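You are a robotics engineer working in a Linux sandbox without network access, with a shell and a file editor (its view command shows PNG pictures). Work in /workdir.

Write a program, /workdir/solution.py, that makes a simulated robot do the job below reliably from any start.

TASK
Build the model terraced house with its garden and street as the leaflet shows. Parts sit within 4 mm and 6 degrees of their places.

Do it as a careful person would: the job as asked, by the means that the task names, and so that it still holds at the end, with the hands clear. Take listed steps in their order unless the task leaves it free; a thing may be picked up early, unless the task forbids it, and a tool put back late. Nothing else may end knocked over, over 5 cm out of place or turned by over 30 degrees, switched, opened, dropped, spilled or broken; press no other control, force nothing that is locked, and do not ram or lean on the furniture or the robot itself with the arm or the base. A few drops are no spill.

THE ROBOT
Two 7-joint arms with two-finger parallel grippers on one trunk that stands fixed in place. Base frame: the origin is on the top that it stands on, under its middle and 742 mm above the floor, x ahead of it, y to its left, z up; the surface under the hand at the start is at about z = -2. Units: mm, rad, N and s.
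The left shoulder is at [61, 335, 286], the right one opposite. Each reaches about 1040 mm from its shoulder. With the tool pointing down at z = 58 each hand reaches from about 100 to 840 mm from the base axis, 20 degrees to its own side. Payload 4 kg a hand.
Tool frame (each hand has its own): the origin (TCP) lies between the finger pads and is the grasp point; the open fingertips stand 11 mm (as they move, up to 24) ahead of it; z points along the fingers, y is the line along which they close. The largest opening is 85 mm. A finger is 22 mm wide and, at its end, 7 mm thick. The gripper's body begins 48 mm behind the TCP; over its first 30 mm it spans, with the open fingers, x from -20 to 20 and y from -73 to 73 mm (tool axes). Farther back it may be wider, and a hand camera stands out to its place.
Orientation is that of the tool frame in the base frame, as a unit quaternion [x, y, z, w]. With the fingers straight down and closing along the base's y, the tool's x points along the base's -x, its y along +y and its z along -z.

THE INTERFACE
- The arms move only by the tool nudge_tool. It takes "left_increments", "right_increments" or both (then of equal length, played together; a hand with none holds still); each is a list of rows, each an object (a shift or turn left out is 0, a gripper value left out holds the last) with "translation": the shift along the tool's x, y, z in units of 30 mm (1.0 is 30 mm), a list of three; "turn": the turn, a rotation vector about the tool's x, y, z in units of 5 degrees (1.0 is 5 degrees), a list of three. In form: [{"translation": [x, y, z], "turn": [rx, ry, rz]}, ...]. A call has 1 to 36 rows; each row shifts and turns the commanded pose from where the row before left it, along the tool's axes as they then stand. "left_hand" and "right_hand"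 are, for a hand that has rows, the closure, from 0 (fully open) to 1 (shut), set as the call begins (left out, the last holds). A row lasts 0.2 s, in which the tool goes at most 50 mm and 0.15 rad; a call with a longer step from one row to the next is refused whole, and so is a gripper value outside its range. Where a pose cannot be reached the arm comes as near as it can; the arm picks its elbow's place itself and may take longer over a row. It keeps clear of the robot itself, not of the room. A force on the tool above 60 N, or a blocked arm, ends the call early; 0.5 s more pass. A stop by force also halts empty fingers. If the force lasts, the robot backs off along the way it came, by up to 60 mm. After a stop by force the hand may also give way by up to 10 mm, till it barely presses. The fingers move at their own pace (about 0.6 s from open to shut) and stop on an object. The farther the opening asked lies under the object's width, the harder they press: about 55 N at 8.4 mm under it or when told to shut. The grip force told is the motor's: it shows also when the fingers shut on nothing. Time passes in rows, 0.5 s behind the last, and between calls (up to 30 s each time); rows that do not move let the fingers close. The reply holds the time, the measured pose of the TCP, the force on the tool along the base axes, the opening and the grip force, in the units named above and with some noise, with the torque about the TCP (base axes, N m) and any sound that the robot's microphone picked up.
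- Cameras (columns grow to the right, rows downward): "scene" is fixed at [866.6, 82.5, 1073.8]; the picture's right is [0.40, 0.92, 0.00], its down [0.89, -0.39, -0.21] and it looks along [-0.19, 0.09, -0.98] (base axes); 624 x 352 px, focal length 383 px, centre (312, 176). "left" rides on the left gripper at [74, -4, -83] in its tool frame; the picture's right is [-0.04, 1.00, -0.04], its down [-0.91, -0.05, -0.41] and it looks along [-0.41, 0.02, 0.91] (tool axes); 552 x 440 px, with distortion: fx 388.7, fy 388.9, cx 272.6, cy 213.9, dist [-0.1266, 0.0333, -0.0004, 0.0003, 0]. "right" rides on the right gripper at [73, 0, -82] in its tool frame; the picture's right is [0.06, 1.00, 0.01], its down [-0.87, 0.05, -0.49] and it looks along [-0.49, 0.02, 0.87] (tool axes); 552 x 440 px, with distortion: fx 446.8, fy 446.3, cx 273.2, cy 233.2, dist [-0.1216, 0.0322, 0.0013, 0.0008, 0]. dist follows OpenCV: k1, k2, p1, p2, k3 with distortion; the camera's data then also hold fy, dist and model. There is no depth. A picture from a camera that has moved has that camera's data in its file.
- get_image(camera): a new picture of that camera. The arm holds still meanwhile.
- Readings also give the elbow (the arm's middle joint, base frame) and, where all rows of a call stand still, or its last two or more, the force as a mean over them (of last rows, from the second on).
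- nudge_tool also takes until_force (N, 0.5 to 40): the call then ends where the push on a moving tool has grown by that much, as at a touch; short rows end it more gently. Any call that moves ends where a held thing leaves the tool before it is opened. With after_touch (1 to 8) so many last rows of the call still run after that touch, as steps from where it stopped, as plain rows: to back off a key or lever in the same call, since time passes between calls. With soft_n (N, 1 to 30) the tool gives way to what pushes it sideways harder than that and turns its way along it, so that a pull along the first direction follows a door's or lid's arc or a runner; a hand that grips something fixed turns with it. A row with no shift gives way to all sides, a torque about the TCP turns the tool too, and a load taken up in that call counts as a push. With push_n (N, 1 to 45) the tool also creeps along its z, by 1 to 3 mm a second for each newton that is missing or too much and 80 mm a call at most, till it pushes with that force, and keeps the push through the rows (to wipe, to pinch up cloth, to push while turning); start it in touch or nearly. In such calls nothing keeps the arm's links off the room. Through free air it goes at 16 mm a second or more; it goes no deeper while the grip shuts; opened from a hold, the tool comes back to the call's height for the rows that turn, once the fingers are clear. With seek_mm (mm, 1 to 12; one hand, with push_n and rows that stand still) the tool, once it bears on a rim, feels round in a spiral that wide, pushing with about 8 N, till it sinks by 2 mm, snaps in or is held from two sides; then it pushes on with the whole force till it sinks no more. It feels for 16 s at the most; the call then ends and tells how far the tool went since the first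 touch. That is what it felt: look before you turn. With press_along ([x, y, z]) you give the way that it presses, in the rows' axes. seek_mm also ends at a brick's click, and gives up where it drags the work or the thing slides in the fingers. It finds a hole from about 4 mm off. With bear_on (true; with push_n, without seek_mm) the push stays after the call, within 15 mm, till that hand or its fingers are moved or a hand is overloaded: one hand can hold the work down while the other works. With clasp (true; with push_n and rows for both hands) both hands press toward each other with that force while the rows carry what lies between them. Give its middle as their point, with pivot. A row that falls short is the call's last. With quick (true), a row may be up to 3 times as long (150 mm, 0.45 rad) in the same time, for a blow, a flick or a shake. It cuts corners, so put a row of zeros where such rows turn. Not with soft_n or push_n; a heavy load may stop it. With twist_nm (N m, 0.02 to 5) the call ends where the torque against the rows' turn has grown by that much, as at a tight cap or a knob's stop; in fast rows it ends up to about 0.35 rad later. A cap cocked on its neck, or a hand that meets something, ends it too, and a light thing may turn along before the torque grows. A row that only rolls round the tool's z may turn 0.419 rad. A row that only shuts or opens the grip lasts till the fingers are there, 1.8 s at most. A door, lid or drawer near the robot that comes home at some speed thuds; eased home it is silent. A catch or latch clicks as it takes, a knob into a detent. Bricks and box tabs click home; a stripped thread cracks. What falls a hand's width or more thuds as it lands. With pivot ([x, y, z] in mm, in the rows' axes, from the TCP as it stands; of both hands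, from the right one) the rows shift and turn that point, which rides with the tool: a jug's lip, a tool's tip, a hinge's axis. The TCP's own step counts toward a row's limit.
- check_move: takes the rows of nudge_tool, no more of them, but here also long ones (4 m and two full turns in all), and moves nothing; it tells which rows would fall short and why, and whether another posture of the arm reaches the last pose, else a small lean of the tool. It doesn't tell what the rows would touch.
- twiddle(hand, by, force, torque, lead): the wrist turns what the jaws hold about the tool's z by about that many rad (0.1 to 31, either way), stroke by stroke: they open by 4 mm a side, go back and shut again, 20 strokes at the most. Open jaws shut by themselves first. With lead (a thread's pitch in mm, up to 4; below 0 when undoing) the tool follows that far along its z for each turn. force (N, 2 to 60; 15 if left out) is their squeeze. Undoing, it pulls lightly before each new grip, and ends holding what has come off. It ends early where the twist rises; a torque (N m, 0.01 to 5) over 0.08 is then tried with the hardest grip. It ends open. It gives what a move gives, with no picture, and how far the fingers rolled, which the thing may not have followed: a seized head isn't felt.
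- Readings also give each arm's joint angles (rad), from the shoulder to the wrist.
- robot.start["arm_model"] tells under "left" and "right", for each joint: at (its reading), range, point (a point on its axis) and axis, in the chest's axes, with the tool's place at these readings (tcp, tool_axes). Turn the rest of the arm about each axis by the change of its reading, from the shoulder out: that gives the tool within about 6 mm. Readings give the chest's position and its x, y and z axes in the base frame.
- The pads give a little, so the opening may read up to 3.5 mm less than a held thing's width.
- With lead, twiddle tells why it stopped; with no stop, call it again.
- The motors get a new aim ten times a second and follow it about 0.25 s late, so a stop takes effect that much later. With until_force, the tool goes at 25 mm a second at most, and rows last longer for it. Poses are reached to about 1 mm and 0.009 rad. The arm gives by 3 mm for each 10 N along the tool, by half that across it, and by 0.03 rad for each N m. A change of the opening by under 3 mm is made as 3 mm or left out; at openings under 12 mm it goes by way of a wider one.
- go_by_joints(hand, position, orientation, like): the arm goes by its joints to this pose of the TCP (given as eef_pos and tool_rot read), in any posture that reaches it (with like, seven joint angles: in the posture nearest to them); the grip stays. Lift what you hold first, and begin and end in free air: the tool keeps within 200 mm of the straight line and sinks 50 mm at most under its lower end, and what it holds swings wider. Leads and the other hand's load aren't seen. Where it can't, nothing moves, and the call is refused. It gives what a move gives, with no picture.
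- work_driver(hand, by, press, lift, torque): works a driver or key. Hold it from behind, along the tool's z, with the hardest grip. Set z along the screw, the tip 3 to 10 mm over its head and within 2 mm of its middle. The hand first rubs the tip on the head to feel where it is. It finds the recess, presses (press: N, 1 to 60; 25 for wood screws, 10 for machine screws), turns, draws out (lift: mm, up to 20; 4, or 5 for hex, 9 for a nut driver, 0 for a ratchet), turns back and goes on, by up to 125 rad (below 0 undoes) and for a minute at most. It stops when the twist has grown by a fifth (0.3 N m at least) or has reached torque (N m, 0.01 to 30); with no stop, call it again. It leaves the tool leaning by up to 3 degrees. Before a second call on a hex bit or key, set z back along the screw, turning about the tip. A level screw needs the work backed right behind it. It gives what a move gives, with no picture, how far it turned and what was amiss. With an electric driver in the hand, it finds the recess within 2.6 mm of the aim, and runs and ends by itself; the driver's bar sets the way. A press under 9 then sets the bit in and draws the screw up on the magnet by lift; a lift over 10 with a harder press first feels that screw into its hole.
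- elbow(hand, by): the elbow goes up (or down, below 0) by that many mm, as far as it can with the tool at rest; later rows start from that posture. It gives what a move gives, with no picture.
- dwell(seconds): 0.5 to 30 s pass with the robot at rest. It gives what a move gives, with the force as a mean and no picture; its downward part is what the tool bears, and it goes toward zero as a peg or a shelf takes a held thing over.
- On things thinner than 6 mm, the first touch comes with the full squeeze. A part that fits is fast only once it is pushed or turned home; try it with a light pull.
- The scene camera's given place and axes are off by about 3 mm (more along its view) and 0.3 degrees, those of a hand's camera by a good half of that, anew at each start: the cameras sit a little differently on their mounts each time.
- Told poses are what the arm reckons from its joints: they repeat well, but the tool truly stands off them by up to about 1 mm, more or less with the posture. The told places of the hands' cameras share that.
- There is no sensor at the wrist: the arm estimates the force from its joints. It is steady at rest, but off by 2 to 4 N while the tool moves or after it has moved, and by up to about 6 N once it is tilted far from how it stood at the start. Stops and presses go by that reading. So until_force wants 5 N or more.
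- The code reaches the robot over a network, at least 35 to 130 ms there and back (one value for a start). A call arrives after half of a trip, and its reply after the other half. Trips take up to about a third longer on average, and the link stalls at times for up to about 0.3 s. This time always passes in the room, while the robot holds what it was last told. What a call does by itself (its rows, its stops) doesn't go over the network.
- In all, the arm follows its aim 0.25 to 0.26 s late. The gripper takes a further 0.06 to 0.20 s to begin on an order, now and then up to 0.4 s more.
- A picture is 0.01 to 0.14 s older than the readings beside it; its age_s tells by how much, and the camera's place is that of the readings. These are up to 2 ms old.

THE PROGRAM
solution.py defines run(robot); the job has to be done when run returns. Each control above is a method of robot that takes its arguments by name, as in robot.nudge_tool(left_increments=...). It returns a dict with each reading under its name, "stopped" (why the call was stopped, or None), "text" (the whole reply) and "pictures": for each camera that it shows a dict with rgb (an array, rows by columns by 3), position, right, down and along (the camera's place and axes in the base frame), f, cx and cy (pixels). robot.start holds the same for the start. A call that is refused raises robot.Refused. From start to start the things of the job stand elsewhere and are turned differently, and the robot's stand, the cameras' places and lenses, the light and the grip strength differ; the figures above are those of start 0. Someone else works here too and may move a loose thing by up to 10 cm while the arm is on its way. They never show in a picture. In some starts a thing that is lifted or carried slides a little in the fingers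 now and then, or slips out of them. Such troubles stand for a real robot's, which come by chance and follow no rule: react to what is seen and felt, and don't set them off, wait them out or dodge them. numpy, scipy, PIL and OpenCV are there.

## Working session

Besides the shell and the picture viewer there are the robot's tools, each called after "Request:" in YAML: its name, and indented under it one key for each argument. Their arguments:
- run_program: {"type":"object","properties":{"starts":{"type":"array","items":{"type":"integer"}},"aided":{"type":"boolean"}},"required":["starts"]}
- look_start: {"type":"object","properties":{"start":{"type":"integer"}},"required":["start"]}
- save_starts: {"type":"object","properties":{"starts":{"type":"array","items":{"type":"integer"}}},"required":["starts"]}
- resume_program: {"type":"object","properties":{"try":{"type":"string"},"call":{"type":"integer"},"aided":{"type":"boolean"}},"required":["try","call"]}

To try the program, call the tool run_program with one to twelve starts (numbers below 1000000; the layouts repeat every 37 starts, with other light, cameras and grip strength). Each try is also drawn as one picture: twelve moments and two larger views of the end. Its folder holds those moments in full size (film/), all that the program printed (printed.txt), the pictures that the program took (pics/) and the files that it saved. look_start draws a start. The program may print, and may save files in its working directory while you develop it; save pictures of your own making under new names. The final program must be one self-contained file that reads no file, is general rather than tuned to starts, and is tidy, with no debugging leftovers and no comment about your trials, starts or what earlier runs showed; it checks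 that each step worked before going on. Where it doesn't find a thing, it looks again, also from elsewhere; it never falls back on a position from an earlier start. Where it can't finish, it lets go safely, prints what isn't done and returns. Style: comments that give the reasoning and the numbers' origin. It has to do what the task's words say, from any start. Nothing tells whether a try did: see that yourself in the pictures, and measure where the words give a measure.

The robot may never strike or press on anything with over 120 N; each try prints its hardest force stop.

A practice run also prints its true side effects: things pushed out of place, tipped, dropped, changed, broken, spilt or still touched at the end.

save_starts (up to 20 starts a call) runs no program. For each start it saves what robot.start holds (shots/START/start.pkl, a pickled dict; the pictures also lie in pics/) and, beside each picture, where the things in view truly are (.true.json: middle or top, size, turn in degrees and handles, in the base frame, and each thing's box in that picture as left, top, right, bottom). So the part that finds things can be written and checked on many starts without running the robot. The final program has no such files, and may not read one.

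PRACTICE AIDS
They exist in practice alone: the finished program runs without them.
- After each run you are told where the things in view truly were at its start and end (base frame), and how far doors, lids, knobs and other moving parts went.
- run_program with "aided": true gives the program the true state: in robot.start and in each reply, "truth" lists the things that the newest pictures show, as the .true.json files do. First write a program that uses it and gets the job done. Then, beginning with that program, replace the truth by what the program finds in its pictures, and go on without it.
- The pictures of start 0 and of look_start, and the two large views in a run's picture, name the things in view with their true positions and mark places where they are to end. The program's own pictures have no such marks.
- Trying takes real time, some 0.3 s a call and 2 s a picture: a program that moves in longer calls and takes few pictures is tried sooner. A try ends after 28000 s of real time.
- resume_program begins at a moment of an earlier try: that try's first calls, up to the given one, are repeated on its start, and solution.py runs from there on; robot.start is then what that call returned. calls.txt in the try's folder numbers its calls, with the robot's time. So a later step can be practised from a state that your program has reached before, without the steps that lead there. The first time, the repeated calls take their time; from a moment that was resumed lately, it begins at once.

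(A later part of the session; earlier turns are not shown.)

```bash
cd /workdir && cat src/00*.py src/01_geom.py src/02_shapes.py 2>/dev/null
```

```text
"""Builds the model terraced house, with its garden and street, in the leaflet's order."""
import contextlib
import itertools
from collections import Counter
from functools import cached_property, lru_cache
from typing import NamedTuple

import cv2
import numpy as np
from scipy.spatial import ConvexHull
from scipy.spatial.transform import Rotation

X, Y, Z = np.eye(3)
DEG = np.pi / 180


# ---------------------------------------------------------------------------------------------
# Poses: 4 x 4 matrices, in mm and rad
# ---------------------------------------------------------------------------------------------

def pose(position=(0, 0, 0), turn=(0, 0, 0)):
    """The pose with this position and this rotation vector."""
    matrix = np.eye(4)
    matrix[:3, :3] = cv2.Rodrigues(np.asarray(turn, float))[0]
    matrix[:3, 3] = position
    return matrix


def poses(positions, turns):
    """Many poses at once."""
    positions, turns = np.broadcast_arrays(positions, turns)
    matrices = np.tile(np.eye(4), (len(turns), 1, 1))
    matrices[:, :3, :3], matrices[:, :3, 3] = Rotation.from_rotvec(np.array(turns, float)).as_matrix(), positions
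    return matrices


def frame(position, x_axis, y_axis, z_axis):
    matrix = np.eye(4)
    matrix[:3] = np.column_stack([x_axis, y_axis, z_axis, position])
    return matrix


def inv(matrix):
    return np.linalg.inv(matrix)


def apply(matrix, points):
    return np.asarray(points) @ matrix[:3, :3].T + matrix[:3, 3]


def rotate(matrix, vectors):
    return np.asarray(vectors) @ matrix[:3, :3].T


def raised(matrix, height):
    return pose((0, 0, height)) @ matrix


def about(matrix, turn):
    """The pose turned where it stands, by a rotation vector in base axes."""
    return pose(matrix[:3, 3], turn) @ pose(-matrix[:3, 3]) @ matrix


def turn_between(start, end):
    """Rotation vector, in base axes, that takes one pose's axes to the other's."""
    return Rotation.from_matrix(end[:3, :3] @ start[:3, :3].T).as_rotvec()


def squared(matrix):
    """The pose with its axes made exactly square and of unit length."""
    return pose(matrix[:3, 3], Rotation.from_matrix(unit(matrix[:3, :3])).as_rotvec())


def near(first, second, mm, degrees):
    return length((first - second)[:3, 3]) < mm and length(turn_between(first, second)) < degrees * DEG


def length(vectors):
    return np.linalg.norm(vectors, axis=-1)


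def unit(vectors):
    return vectors / np.maximum(length(vectors), 1e-9)[..., None]


# ---------------------------------------------------------------------------------------------
# Shapes: every thing is a few convex solids, with printed lines and coloured patches
# ---------------------------------------------------------------------------------------------

# Colours as ranges of log(red / green), log(blue / green) and brightness. They are wide enough for
# the cameras' casts (about 0.1 either way) and for faces in shade (a third as bright as the top).
COLOURS = {
    "wood": ((0.02, 0.30), (-0.50, -0.14), (60, 255)),
    "cream": ((-0.08, 0.12), (-0.22, 0.05), (50, 255)),
    "white": ((-0.12, 0.12), (-0.12, 0.10), (140, 255)),
    "tiles": ((-0.08, 0.15), (-0.12, 0.12), (30, 255)),
    "slate": ((-0.12, 0.08), (-0.01, 0.20), (40, 160)),
    "glass": ((-0.40, 0.08), (-0.08, 0.30), (10, 200)),
    "black": ((-0.06, 0.20), (-0.15, 0.15), (0, 75)),
    "brick": ((0.28, 0.90), (-0.55, 0.05), (25, 170)),
    "bark": ((0.10, 0.60), (-0.40, 0.05), (0, 90)),
    "stock": ((0.06, 0.30), (-0.40, -0.10), (30, 150)),
    "clay": ((0.26, 0.75), (-0.85, -0.12), (45, 220)),
    "red": ((0.70, 2.50), (-0.70, 0.60), (15, 160)),
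    "leaf": ((-1.20, -0.25), (-1.40, -0.30), (20, 150)),
    "lawn": ((-0.35, -0.05), (-0.80, -0.10), (80, 230)),
    "paper": ((-0.12, 0.15), (-0.25, 0.10), (140, 255)),
    "print": ((-0.05, 0.90), (-0.55, 0.10), (20, 220)),
    "felt": ((-0.70, -0.08), (-0.25, 0.02), (20, 130)),
}


def box(xs, ys, zs):
    """Corners of a box; a single number stands for that much to either side of zero."""
    spans = [(-span, span) if np.isscalar(span) else span for span in (xs, ys, zs)]
    return np.array(list(itertools.product(*spans)), float)


def prism(outline, height):
    return np.array([(x, y, z) for x, y in outline for z in (0, height)], float)


def ring(radius, z, x=0.0, y=0.0, sides=20):
    angles = np.arange(sides + 1) * 2 * np.pi / sides
    return np.column_stack([x + radius * np.cos(angles), y + radius * np.sin(angles),
                            np.full(sides + 1, float(z))])


def turned(profile, x=0.0, y=0.0, sides=20):
    """Corners of a solid of revolution, from (radius, height) pairs."""
    return np.vstack([ring(radius, z, x, y, sides)[:-1] for radius, z in profile])


def peg(x, y, foot, top):
    return turned([(2.5, foot), (2.5, top - 2.5), (1.2, top)], x, y)


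class Solid:
    """The convex hull of some corners, as planes (outward normal, offset), edges and triangles."""

    def __init__(self, corners, colour):
        hull = ConvexHull(corners)
        self.colour = colour
        self.corners = corners[hull.vertices]
        self.low, self.high = self.corners.min(0), self.corners.max(0)
        self.middle = (self.low + self.high) / 2
        self.radius = length(self.corners - self.middle).max()
        self.planes = np.unique(hull.equations.round(5) + 0.0, axis=0)
        self.triangles, self.normals = corners[hull.simplices], hull.equations[:, :3]
        self.edges = [(*corners[np.delete(hull.simplices[i], k)], self.normals[i], self.normals[j])
                      for i, row in enumerate(hull.neighbors) for k, j in enumerate(row)
                      if i < j and self.normals[i] @ self.normals[j] < 0.9999]

    def outside(self, points):
        """How far points lie outside (at least); negative inside."""
        return (points @ self.planes[:, :3].T + self.planes[:, 3]).max(-1)

    def crossing(self, origins, rays, swell=0.0):
        """Where the lines origin + t * ray enter and leave; they miss where enter > leave."""
        height = origins @ self.planes[:, :3].T + self.planes[:, 3] - swell
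        rate = rays @ self.planes[:, :3].T
        rate = np.where(np.abs(rate) < 1e-9, 1e-9, rate)
        t = -height / rate
        return np.where(rate < 0, t, -np.inf).max(-1), np.where(rate > 0, t, np.inf).min(-1)


class Shape:
    """A thing's model, with sample points on its edges and faces to compare with pictures.

    solids:  (corners, colour); one without a colour takes up room but is not looked for
    lines:   (points, outward normal) of printed lines and the rims of holes
    patches: (corners of a box, colour) for the surface inside that box
    """

    def __init__(self, solids, lines=(), patches=(), scale=1.0, pitch=1.5):
        self.solids = [Solid(corners * scale, colour) for corners, colour in solids]
        self.corners = np.vstack([solid.corners for solid in self.solids])
        self.low, self.high = self.corners.min(0), self.corners.max(0)
        self.middle = (self.low + self.high) / 2
        self.radius = length(self.corners - self.middle).max()
        drawn = [solid for solid in self.solids if solid.colour]
        edges = [edge for solid in drawn for edge in solid.edges]
        for points, normal in lines:
            points = np.asarray(points, float) * scale
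            edges += [(a, b, normal, normal) for a, b in zip(points, points[1:])]
        points, steps, sides = self._along(edges, pitch)
        # Shuffled, so that the first few samples stand for all.
        bare = np.random.default_rng(0).permutation(np.flatnonzero(self.outside(points) > -0.1))
        self.points, self.steps, self.sides = points[bare], steps[bare], sides[bare]
        # Facets that meet at under 29 degrees stand for a smooth surface: only its outline shows.
        bend = (self.sides[:, 0] * self.sides[:, 1]).sum(1)
        self.sharp = (bend < np.cos(29 * DEG)) | (bend > 0.9999)
        self.cage = np.vstack([self.corners, self._along(
            [edge for solid in self.solids for edge in solid.edges], max(pitch, 3))[0]])
        self._paint(drawn, [(corners * scale, colour) for corners, colour in patches])

    @staticmethod
    def _along(edges, pitch):
        """Points along edges, the stretch of edge each stands for, and the two faces' normals."""
        edges = np.array(edges, float)
        counts = np.maximum(1, np.round(length(edges[:, 1] - edges[:, 0]) / pitch)).astype(int)
        which = np.repeat(np.arange(len(edges)), counts)
        steps = ((edges[:, 1] - edges[:, 0]) / counts[:, None])[which]
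        index = np.concatenate([np.arange(count) + 0.5 for count in counts])
        return edges[which, 0] + steps * index[:, None], steps, edges[which, 2:]

    def _paint(self, solids, patches, count=900):
        """Scatters spots over the outer surface and notes each one's normal and colour."""
        triangles = np.vstack([solid.triangles for solid in solids])
        normals = np.vstack([solid.normals for solid in solids])
        number = list(COLOURS).index
        colours = np.array([number(solid.colour) for solid in solids for _ in solid.triangles])
        areas = length(np.cross(triangles[:, 1] - triangles[:, 0], triangles[:, 2] - triangles[:, 0]))
        longest = length(triangles - np.roll(triangles, 1, axis=1)).max(1)
        areas *= np.clip(12 * longest / areas, 1, 3)     # narrow faces tell most about the place
        random = np.random.default_rng(0)
        which = random.choice(len(areas), count, p=areas / areas.sum())
        spots = (triangles[which] * random.dirichlet(np.ones(3), count)[:, :, None]).sum(1)
        normals, colours = normals[which], colours[which]
        for corners, colour in patches:
            colours[((spots > corners.min(0) - 0.01) & (spots < corners.max(0) + 0.01)).all(1)] = number(colour)
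        bare = self.outside(spots + 0.5 * normals) > 0.2
        self.spots, self.spot_normals, self.spot_colours = spots[bare], normals[bare], colours[bare]

    def outside(self, points):
        return np.min([solid.outside(points) for solid in self.solids], axis=0)

    def clearance(self, points, enough):
        """How near the nearest point comes; distances over `enough` are not worked out."""
        points = points[((points > self.low - enough) & (points < self.high + enough)).all(1)]
        for solid in self.solids if len(points) else ():
            margin = max(enough, 0)
            near = points[((points > solid.low - margin) & (points < solid.high + margin)).all(1)]
            if len(near):
                enough = min(enough, solid.outside(near).min())
        return enough

    def blocks(self, eye, points, swell, spare):
        """Which sight lines from eye to points enter the shape over `spare` mm before they end."""
        reach, rays = length(points - eye), unit(points - eye)
        blocked = np.zeros(len(points), bool)
        for solid in self.solids:
            along = np.clip(rays @ (solid.middle - eye), 0, reach)
            near = np.flatnonzero(~blocked & (length(eye + rays * along[:, None] - solid.middle)
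                                              < solid.radius + 3))
            if len(near):
                enter, leave = solid.crossing(eye, rays[near], swell)
                blocked[near] = (0 < enter) & (enter < leave) & (enter < reach[near] - spare)
        return blocked


class Thing:
    """A shape at a pose in the base frame."""

    def __init__(self, name, shape, where):
        self.name, self.shape, self.pose = name, shape, where
        self.merit, self.refined = 0.0, False            # how well it matched the pictures

    @property
    def middle(self):
        return apply(self.pose, self.shape.middle)

    @property
    def corners(self):
        return apply(self.pose, self.shape.corners)

    def at(self, where):
        return Thing(self.name, self.shape, where)

    def overlaps(self, other):
        """Whether a good share of this thing's core lies in the other, or right against it."""
        core = apply(inv(other.pose) @ self.pose, 0.6 * self.shape.spots[:60] + 0.4 * self.shape.middle)
        return (length(self.middle - other.middle) < self.shape.radius + other.shape.radius
                and (other.shape.outside(core) < 3).mean() > 0.15)

    def gap(self, others, enough):
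        """The narrowest gap to other things, `enough` at the most; negative where they overlap."""
        middle, corners, inward = self.middle, self.corners, inv(self.pose)
        for other in others:
            if length(other.middle - middle) < self.shape.radius + other.shape.radius + enough:
                enough = other.shape.clearance(apply(inv(other.pose), corners), enough)
                enough = self.shape.clearance(apply(inward @ other.pose, other.shape.cage), enough)
        return enough


# --- The hand, in its tool frame (from the robot's description and its outline in pictures) ---

WIDEST = 85.2
PAD_LENGTH, PAD_HALF_WIDTH = 37.5, 11.0


def fingertip(width):
    """How far the tips stand ahead of the TCP: they swing on 57.5 mm links, from 11 to 24 mm."""
    return np.sqrt(57.5 ** 2 - (width / 2 - 5.7) ** 2) - 33


@lru_cache(maxsize=None)
def hand_shape(width):
    tip, gap = fingertip(width), width / 2
    linkage = [(14, gap + 1, tip - 39), (14, gap + 14, tip - 38), (14, gap + 29, tip - 45),
               (19.5, gap + 1, tip - 50), (19.5, gap + 14, tip - 50), (14, gap + 33, tip - 52),
               (14, 63 + 0.1 * width, -62 - 0.28 * width), (14, 58 + 0.1 * width, -72 - 0.28 * width),
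               (19.5, 7, -85)]
    finger = [(box(PAD_HALF_WIDTH, (gap, gap + 7), (tip - PAD_LENGTH, tip)), "black"),
              (box(8, (gap + 7, gap + 13.5), (tip - 39, tip - 6)), None),
              (np.array([(side * x, y, z) for x, y, z in linkage for side in (-1, 1)]), None)]
    camera = [(x, y, z) for x, z in ((60, -88), (80, -77), (98, -107), (76, -120), (36, -126), (36, -112))
              for y in (-22, 22)]
    body = [np.vstack([box(19, 22, (-47, -47)), box(24, 42, (-82, -100))]),
            turned([(30, -90), (38, -104), (38, -150), (46, -155), (50, -350)], sides=10),
            np.array(camera, float), box((-56, -28), 22, (-126, -78)), box((0, 82), 46, (-195, -145))]
    return Shape([(corners * (1, side, 1), colour) for corners, colour in finger for side in (-1, 1)]
                 + [(corners, None) for corners in body])


def pads_shape(width):
    """The two pads as they look, which is a little smaller than they are to the touch."""
    pad = box(10.5, (width / 2, width / 2 + 7.1), (-36.6, -0.9)) + fingertip(width) * Z
    rest = [box(8, (width / 2 + 7.1, width / 2 + 13.5), (-50, -7)), box(7, (width / 2 + 1, width / 2 + 13.5), (-50, -36.6))]
    return Shape([(corners * (1, side, 1), colour) for side in (-1, 1) for corners, colour in
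                  [(pad, "tiles")] + [(block + fingertip(width) * Z, None) for block in rest]], pitch=0.7)


# --- The kit, as measured in close pictures, for a plot 240 mm wide; it comes in several sizes. ---
# A part's origin is the middle of its underside. The plot's is the middle of its top, with x to
# the right and y to the back as seen from the street.

HOUSE_Y, HALF_FRONT, HALF_SIDE = 40.0, 70.0, 50.0       # the walls' middle lines
POST_TOP, WALL_HEIGHT = 131.0, 65.0
BAY, PATH = (27.0, -25.5), (-34.0, -36.0)
RAILINGS = ((-84.0, -64.0), (20.0, -64.0))
TREE, PILLAR_BOX, LAMP = (102.0, -45.0), (-85.0, -95.0), (62.0, -94.0)
CHIMNEY_X, CHIMNEY_Z, CHIMNEY_PEG = -68.0, 53.0, 88.0   # on the roof
PLUG = 7.0                                              # under the roof; it goes between the walls
SHORT_PEG, LONG_PEG = 12.0, 56.0
MAT_HEIGHT = 7.5


def holes(places, height):
    return [(ring(3, z, x, y), normal) for x, y in places for z, normal in ((height, Z), (0, -Z))]


def rectangle(xs, ys, z):
    return [(xs[i], ys[j], z) for i, j in ((0, 0), (1, 0), (1, 1), (0, 1), (0, 0))]


def plot_model():
    # A post is four bars that leave two grooves, 5.6 mm wide for walls of 4 mm.
    bars = [box((-8.8, 8.8), (2.8, 8.8), (0, POST_TOP)), box((2.8, 8.8), (-8.8, 2.8), (0, POST_TOP)),
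            box(2.8, 2.8, (0, POST_TOP)), box((-8.8, -2.8), (-8.8, -2.8), (0, POST_TOP))]
    posts = [((bar + (HALF_FRONT, HALF_SIDE, 0)) * (i, j, 1) + (0, HOUSE_Y, 0), "cream")
             for bar in bars for i in (-1, 1) for j in (-1, 1)]
    short = [(PATH[0], PATH[1] + side) for side in (-12, 12)] + [TREE, PILLAR_BOX, LAMP]
    short += [(x + side, y) for x, y in RAILINGS for side in (-27, 27)]
    pegs = [(peg(x, y, 0, SHORT_PEG), "wood") for x, y in short]
    pegs += [(peg(BAY[0] + side, BAY[1], 0, LONG_PEG), "wood") for side in (-11, 11)]
    return dict(solids=[(box(120, 110, (-11.5, 0)), "lawn")] + posts + pegs,
                lines=[(rectangle((-70, 70), (-10, 90), 0), Z), ([(-120, -66, 0), (120, -66, 0)], Z)],
                patches=[(box(120, 110, (-11.5, -0.1)), "wood"), (box(120, (-110, -66), 0), "white"),
                         (box(70, (-10, 90), 0), "wood")], pitch=2.0)


def wall_model(width, face, back=None, panes=()):
    half = width / 2
    patches = [(box(half, (-2, -2), (0, WALL_HEIGHT)), face), (box(half, (2, 2), (0, WALL_HEIGHT)), back or face)]
    patches += [(box(xs, (-2, -2 if back else 2), zs), "glass") for xs, zs in panes]
    return dict(solids=[(box(half, 2, (0, WALL_HEIGHT)), "wood")], patches=patches, pitch=2.0)


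def roof_model():
    gable = [(x, y, z) for x in (-84, 84) for y, z in ((-67, PLUG), (67, PLUG), (-67, 11), (67, 11), (0, 51.2))]
    return dict(solids=[(np.array(gable, float), "slate"), (box((-45, 80.5), 3, (47, 62.5)), "clay"),
                        (box((CHIMNEY_X - 12, CHIMNEY_X + 12), 21, (36, CHIMNEY_Z)), "tiles"),
                        (box(66, 40, (0, PLUG)), None), (box(60, 46, (0, PLUG)), None)]
                + [(peg(CHIMNEY_X, side, CHIMNEY_Z, CHIMNEY_PEG), "wood") for side in (-11, 11)],
                patches=[(box((side, side), 67, (0, 52)), "brick") for side in (-84, 84)]
                + [(box(84, 67, (0, 11)), "brick")], pitch=2.0)


def mat_model(fittings):
    """The mat that the kit is laid out on; its fittings are eight pairs of bars and three pegs."""
    bars = [(box((x - 30, x + 30), (y + side * 2.8, y + side * 8.8), (0, 17)), "wood")
            for x in (-372, -224) for y in (126, 54, -18, -90) for side in (-1, 1)]
    pegs = [(peg(394, y, 0, SHORT_PEG), "wood") for y in (125, 65, 5)]
    return dict(solids=[(box(440.5, 163, (-MAT_HEIGHT, 0)), "wood")] + (bars + pegs if fittings else []),
                lines=[(rectangle((-436, 436), (-158.5, 158.5), 0), Z)],
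                patches=[(box(436, 158.5, 0), "felt")], pitch=4.0)


def leaflet_model():
    """An A3 board on a stand, leaning back at 60 degrees; the origin is its lower edge's middle."""
    board = apply(pose(turn=60 * DEG * X), box(210, (0, 297), (-2, 0)))
    return dict(solids=[(board, "paper"), (np.vstack([board + 4 * Y, box(210, (150, 200), 0)]), None)], pitch=6.0)


def bay_outline(half, front_half, front):
    return [(side * x, y) for x, y in ((half, 12), (half, 0), (front_half, front)) for side in (-1, 1)]


MODELS = {
    "leaflet": leaflet_model(),
    "bare mat": mat_model(False),
    "mat": mat_model(True),
    "plot": plot_model(),
    "roof": roof_model(),
    "long wall": wall_model(132.8, "print"),
    "door wall": wall_model(132.8, "cream", "wood", [((-45, -23), (8, 58)), ((6, 48), (4, 50))]),
    "yard wall": wall_model(132.8, "stock", panes=[((-17, 17), (12, 56))]),
    "window wall": wall_model(132.8, "brick", panes=[((-43, -17), (10, 55)), ((17, 43), (10, 55))]),
    "plain wall": wall_model(92.8, "brick"),
    "bay window": dict(solids=[(prism(bay_outline(24, 15, -12), 46), "cream")],
                       lines=holes([(-11, 0), (11, 0)], 46),
                       patches=[(box(xs, (-12, -2), (15, 38)), "glass") for xs in ((-22, -17), 10, (17, 22))]),
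    "bay roof": dict(solids=[(prism(bay_outline(26, 17, -14), 11), "slate")],
                     lines=holes([(-11, 0), (11, 0)], 11)),
    "path": dict(solids=[(box(13, 21, (0, 10)), "cream")], lines=holes([(0, -12), (0, 12)], 10),
                 patches=[(box(13, 21, (10, 10)), "tiles")]),
    "stack": dict(solids=[(box(11, 20, (0, 24)), "brick")], lines=holes([(0, -11), (0, 11)], 24)),
    "railing": dict(solids=[(box(34, 6, (0, 12.7)), "brick"), (box(22.5, 1.2, (12.7, 29)), "black"),
                            (box(22.5, 1.2, (29, 32)), None)], lines=holes([(-27, 0), (27, 0)], 12.7)),
    "pot": dict(solids=[(turned([(7.6, 0), (7.6, 2), (6.7, 4)]), "clay"), (turned([(6.7, 4), (6, 16)]), "clay"),
                        (turned([(7.2, 16), (7.2, 19)]), "clay")], lines=holes([(0, 0)], 19)),
    "pillar box": dict(solids=[(turned([(9, 0), (9, 32.5)]), "red"),
                               (turned([(10.2, 32.5), (10.2, 34.3), (4.3, 38.4), (1, 39.3)]), "red")]),
    "tree": dict(solids=[(turned([(7.2, 0), (7.2, 13)]), "bark"), (turned([(5.6, 13), (5, 22)]), "bark"),
                         (turned([(4, 20), (9, 24), (12.6, 29), (14.7, 40), (12.7, 54), (7.8, 65), (1.5, 70)]), "leaf")]),
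    "lamp": dict(solids=[(turned([(7.3, 0), (7.3, 13), (2.9, 20)]), "black"), (turned([(2.9, 20), (2.4, 60)]), "black"),
                         (turned([(4.8, 60), (7.4, 73)]), "wood"), (turned([(8.3, 73), (0.7, 81)]), "black")]),
}


ROUND = ("pot", "pillar box", "tree", "lamp")
ONE_WAY = ("plot", "mat", "leaflet", "roof", "door wall", "bay window", "bay roof")


def period(name):
    """The turn about its own z after which a thing is the same again."""
    return 0.0 if name in ROUND else 2 * np.pi if name in ONE_WAY else np.pi


@lru_cache(maxsize=None)
def model(name, scale):
    return Shape(scale=scale, **MODELS[name])
```

```bash
cd /workdir && cat src/03_vision.py
```

```text
# ---------------------------------------------------------------------------------------------
# Pictures, and fitting shapes to the edges in them
# ---------------------------------------------------------------------------------------------

SHARP, SOFT, BROAD = 1.0, 2.2, 4.5      # px by which edges are blurred to find them from afar


def likeness_table():
    """How like each of COLOURS (rows) every colour of 6 bits a channel (columns) is."""
    logs = np.log(np.array(list(itertools.product(range(2, 256, 4), repeat=3))) + 10)
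    traits = np.column_stack([logs[:, 0] - logs[:, 1], logs[:, 2] - logs[:, 1], logs.mean(1)])
    rows = []
    for red, blue, bright in COLOURS.values():
        low, high = np.array([red, blue, np.log(np.add(bright, 10))]).T
        rows.append(np.exp(-0.5 * length((traits - np.clip(traits, low, high)) / (0.06, 0.06, 0.2)) ** 2))
    return np.array(rows, np.float32)


LIKENESS = likeness_table()


class View:
    """One picture, freed of its distortion, with the camera's pose and the hands as they stood."""

    def __init__(self, picture):
        rgb = np.asarray(picture["rgb"], np.uint8)
        self.pose = self.told = squared(frame(picture["position"], picture["right"], picture["down"], picture["along"]))
        self.arm, self.hands = None, []
        border = 20 if "dist" in picture else 0          # room for the corners, which move outward
        self.f, self.centre = picture["f"], np.array([picture["cx"], picture["cy"]]) - 0.5 + border
        self.size = np.array(rgb.shape[1::-1]) + 2 * border
        lens = np.array([[self.f, 0, picture["cx"] - 0.5],
                         [0, picture.get("fy", self.f), picture["cy"] - 0.5], [0, 0, 1]])
        ideal = np.array([[self.f, 0, self.centre[0]], [0, self.f, self.centre[1]], [0, 0, 1]])
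        u, v = cv2.initUndistortRectifyMap(lens, np.asarray(picture.get("dist", np.zeros(5)), float), None,
                                           ideal, tuple(self.size), cv2.CV_32FC1)
        self.rgb = cv2.remap(rgb, u, v, cv2.INTER_CUBIC, borderMode=cv2.BORDER_REPLICATE)
        self.filled = (u > 2) & (v > 2) & (u < rgb.shape[1] - 3) & (v < rgb.shape[0] - 3)
        self.filled[[0, -1]] = self.filled[:, [0, -1]] = False

    @cached_property
    def tones(self):
        """Each pixel's colour, as a column of the LIKENESS table."""
        return (cv2.GaussianBlur(self.rgb, (0, 0), 0.8) // 4 @ np.array([4096, 64, 1], np.int32)).ravel()

    @cached_property
    def clear(self):
        """Which pixels show the room rather than a hand."""
        pixels = np.stack(np.meshgrid(*[np.arange(2, side, 4) for side in self.size]), -1)
        far = apply(self.pose, 2000 * np.dstack([(pixels - self.centre) / self.f, np.ones(pixels.shape[:2])]))
        hidden = np.zeros(pixels.shape[:2], bool)
        for hand in self.hands:
            inward = inv(hand.pose)
            hidden |= hand.shape.blocks(apply(inward, self.eye), apply(inward, far.reshape(-1, 3)),
                                        2.0, 0.0).reshape(hidden.shape)
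        return (self.filled & (cv2.resize(hidden.astype(np.uint8), tuple(self.size)) == 0)).ravel()

    @cached_property
    def edges(self):
        """For each width of blur, the edges near a pixel: strength times exp(2i * their angle)."""
        image = cv2.GaussianBlur(16 * np.sqrt(self.rgb.astype(np.float32) + 10), (0, 0), 0.8)
        slope = (cv2.Sobel(image, -1, 0, 1) - 1j * cv2.Sobel(image, -1, 1, 0)) / 8
        slope = np.sqrt((slope * slope).sum(2))
        crest = cv2.Canny((-100 * slope.imag).astype(np.int16), (100 * slope.real).astype(np.int16),
                          100, 100, L2gradient=True) > 0
        # The grain and the felt's speckle make slopes of up to about 4 levels a pixel.
        field = crest * slope * slope / (np.abs(slope) ** 2 + 4 ** 2)
        spread = {}
        for blur in (SHARP, SOFT, BROAD):
            both = cv2.GaussianBlur(np.dstack([field.real, field.imag]), (0, 0), blur) * 2.5 * blur
            spread[blur] = (both / np.maximum(length(both), 1)[..., None]).view(np.complex64).ravel()
        return spread

    @property
    def eye(self):
        return self.pose[:3, 3]

    def project(self, points):
        """Pixels and depths of points."""
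        local = (points - self.eye) @ self.pose[:3, :3]
        depth = local[..., 2]
        return local[..., :2] / np.maximum(depth, 1)[..., None] * self.f + self.centre, depth

    def covers(self, points):
        pixels, depth = self.project(points)
        u, v = np.clip(pixels.round().astype(int), 0, self.size - 1).T
        return (depth > 20) & (pixels > 1).all(-1) & (pixels < self.size - 2).all(-1) & self.filled[v, u]

    def shows(self, thing, points, others):
        """Which of these points of a thing (base frame) are in the picture and not hidden."""
        shown = self.covers(points)
        shown[shown] = in_sight(self.eye, points[shown], thing, [*others, *self.hands])
        return shown

    def outline(self, thing, others):
        """A thing's visible edge samples: base-frame points and the stretch each stands for. With None
        for the others, all that face the camera."""
        shape = thing.shape
        sight = apply(inv(thing.pose), self.eye) - shape.points
        first, second = ((shape.sides * sight[:, None]).sum(2) > 0).T
        drawn = np.where(shape.sharp, first | second, first ^ second)
        points, steps = apply(thing.pose, shape.points[drawn]), rotate(thing.pose, shape.steps[drawn])
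        shown = slice(None) if others is None else self.shows(thing, points, others)
        return points[shown], steps[shown]

    def edge_lines(self, points, steps):
        """Edge samples in the picture: pixels, unit normals and lengths."""
        pixels = self.project(points)[0]
        along = self.project(points + steps)[0] - pixels
        return pixels, unit(along[:, ::-1] * (1, -1)), length(along)

    def nearest_edges(self, pixels, normals, reach):
        """Along each normal, the offset (px) and contrast of the likeliest edge within reach."""
        offsets = np.arange(-reach - 1.5, reach + 1.6, 0.5)
        image, profile = self.rgb.astype(np.float32), 0
        for aside in (-2, -1, 0, 1, 2):                  # averaging along the edge quiets the grain
            at = (pixels + aside * normals[:, ::-1] * (1, -1))[:, None] + offsets[:, None] * normals[:, None]
            profile = profile + cv2.remap(image, at.astype(np.float32), None, cv2.INTER_CUBIC,
                                          borderMode=cv2.BORDER_REPLICATE) / 5
        slope = length(profile[:, 3:] - profile[:, :-3]) / 1.5
        before, here, after = slope[:, :-2], slope[:, 1:-1], slope[:, 2:]
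        offsets = (offsets[3:] + offsets[:-3])[1:-1] / 2
        merit = np.sqrt(here) * ((here >= before) & (here > after)) * np.exp(-0.5 * (offsets / reach) ** 2)
        pick = np.arange(len(pixels)), merit.argmax(1)
        before, here, after = before[pick], here[pick], after[pick]
        between = 0.25 * (before - after) / np.minimum(before - 2 * here + after, -1e-6)
        return offsets[pick[1]] + np.clip(between, -0.25, 0.25), here * (merit[pick] > 0)


def in_sight(eye, points, thing, others):
    """Which points of a thing can be seen from the eye, past the thing itself and the others."""
    seen = np.ones(len(points), bool)
    reach, rays = length(points - eye), unit(points - eye)
    for other in [thing] + [other for other in others if other is not thing]:
        along = np.clip(rays @ (other.middle - eye), 0, reach)
        near = seen & (length(eye + rays * along[:, None] - other.middle) < other.shape.radius + 3)
        if near.any():
            into = inv(other.pose)
            swell, spare = (-0.25, 0.0) if other is thing else (0.0, 1.5) if other.name == "hand" else (1.0, 6.0)
            seen[near] = ~other.shape.blocks(apply(into, eye), apply(into, points[near]), swell, spare)
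    return seen


class Play:
    """A doubt shared by the poses of some things or views: they may shift, turn and grow together.

    The spreads (mm, degrees; one number or three) are along and about the axes of `axes`, a pose in
    the base frame or, with `own`, in each member's own frame.
    """

    def __init__(self, members, axes, shift, turn, growth=0.0, own=False):
        self.members, self.axes, self.own = members, axes.copy(), own
        self.spread = np.r_[np.ones(3) * shift, np.ones(3) * turn * DEG, growth]
        self.taken, self.change = np.zeros(7), np.eye(4)    # so far: in spreads, and as a matrix

    def rates(self, member, points, gradients):
        """How edges at these points would move in the picture if they moved with a member."""
        if member not in self.members:
            return np.zeros((len(points), 7))
        axes = member.pose @ self.axes if self.own else self.axes
        arms, gradients = apply(inv(axes), points), gradients @ axes[:3, :3]
        return np.column_stack([gradients, np.cross(arms, gradients), (arms * gradients).sum(1)]) * self.spread

    def take(self, step):
        self.taken += step
        step = step * self.spread
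        change = self.axes @ pose(step[:3], step[3:6]) @ np.diag([*[1 + step[6]] * 3, 1]) @ inv(self.axes)
        self.change = change @ self.change
        for member in self.members:
            member.pose = member.pose @ change if self.own else change @ member.pose


def fit(things, views, plays, others=(), reaches=(5, 4, 3, 2, 2, 1.5, 1.5), focus=None):
    """Moves things and views, within their plays, till the things' edges lie on the pictures'.

    Robust least squares, with the search for edges narrowed round by round. Edges far from
    `focus` count less, so that what is measured there does not hang on distant features.
    """
    for reach in reaches:
        rows, misses, weights = [], [], []
        for view, thing in itertools.product(views, things):
            points, steps = view.outline(thing, [*things, *others])
            if len(points) < 4:
                continue
            pixels, normals, lengths = view.edge_lines(points, steps)
            miss, contrast = view.nearest_edges(pixels, normals, reach)
            slant = -((pixels - view.centre) * normals).sum(1) / view.f
            gradients = rotate(view.pose, np.column_stack([normals, slant])) * view.f
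            gradients /= view.project(points)[1][:, None]
            rows.append(np.hstack([play.rates(thing, points, gradients) - play.rates(view, points, gradients)
                                   for play in plays]))
            misses.append(miss)
            # One reading for each 4 px of edge, good to half a pixel where the contrast is fair.
            weight = np.minimum(lengths / 4, 1) * contrast ** 2 / (contrast ** 2 + 15 ** 2) / 0.5 ** 2
            if focus is not None:
                weight /= 1 + (length(points[:, None] - focus).min(1) / 45) ** 2
            weights.append(weight)
        if not rows:
            return
        rows, misses, weights = np.vstack(rows), np.concatenate(misses), np.concatenate(weights)
        taken, step = np.concatenate([play.taken for play in plays]), np.zeros(rows.shape[1])
        for _ in range(4):
            trust = weights / (1 + ((misses - rows @ step) / (0.4 * reach)) ** 2) ** 2
            step = np.linalg.solve(rows.T @ (rows * trust[:, None]) + np.eye(len(step)),
                                   rows.T @ (trust * misses) - taken)
        for play, part in zip(plays, step.reshape(-1, 7)):
            play.take(part)
```

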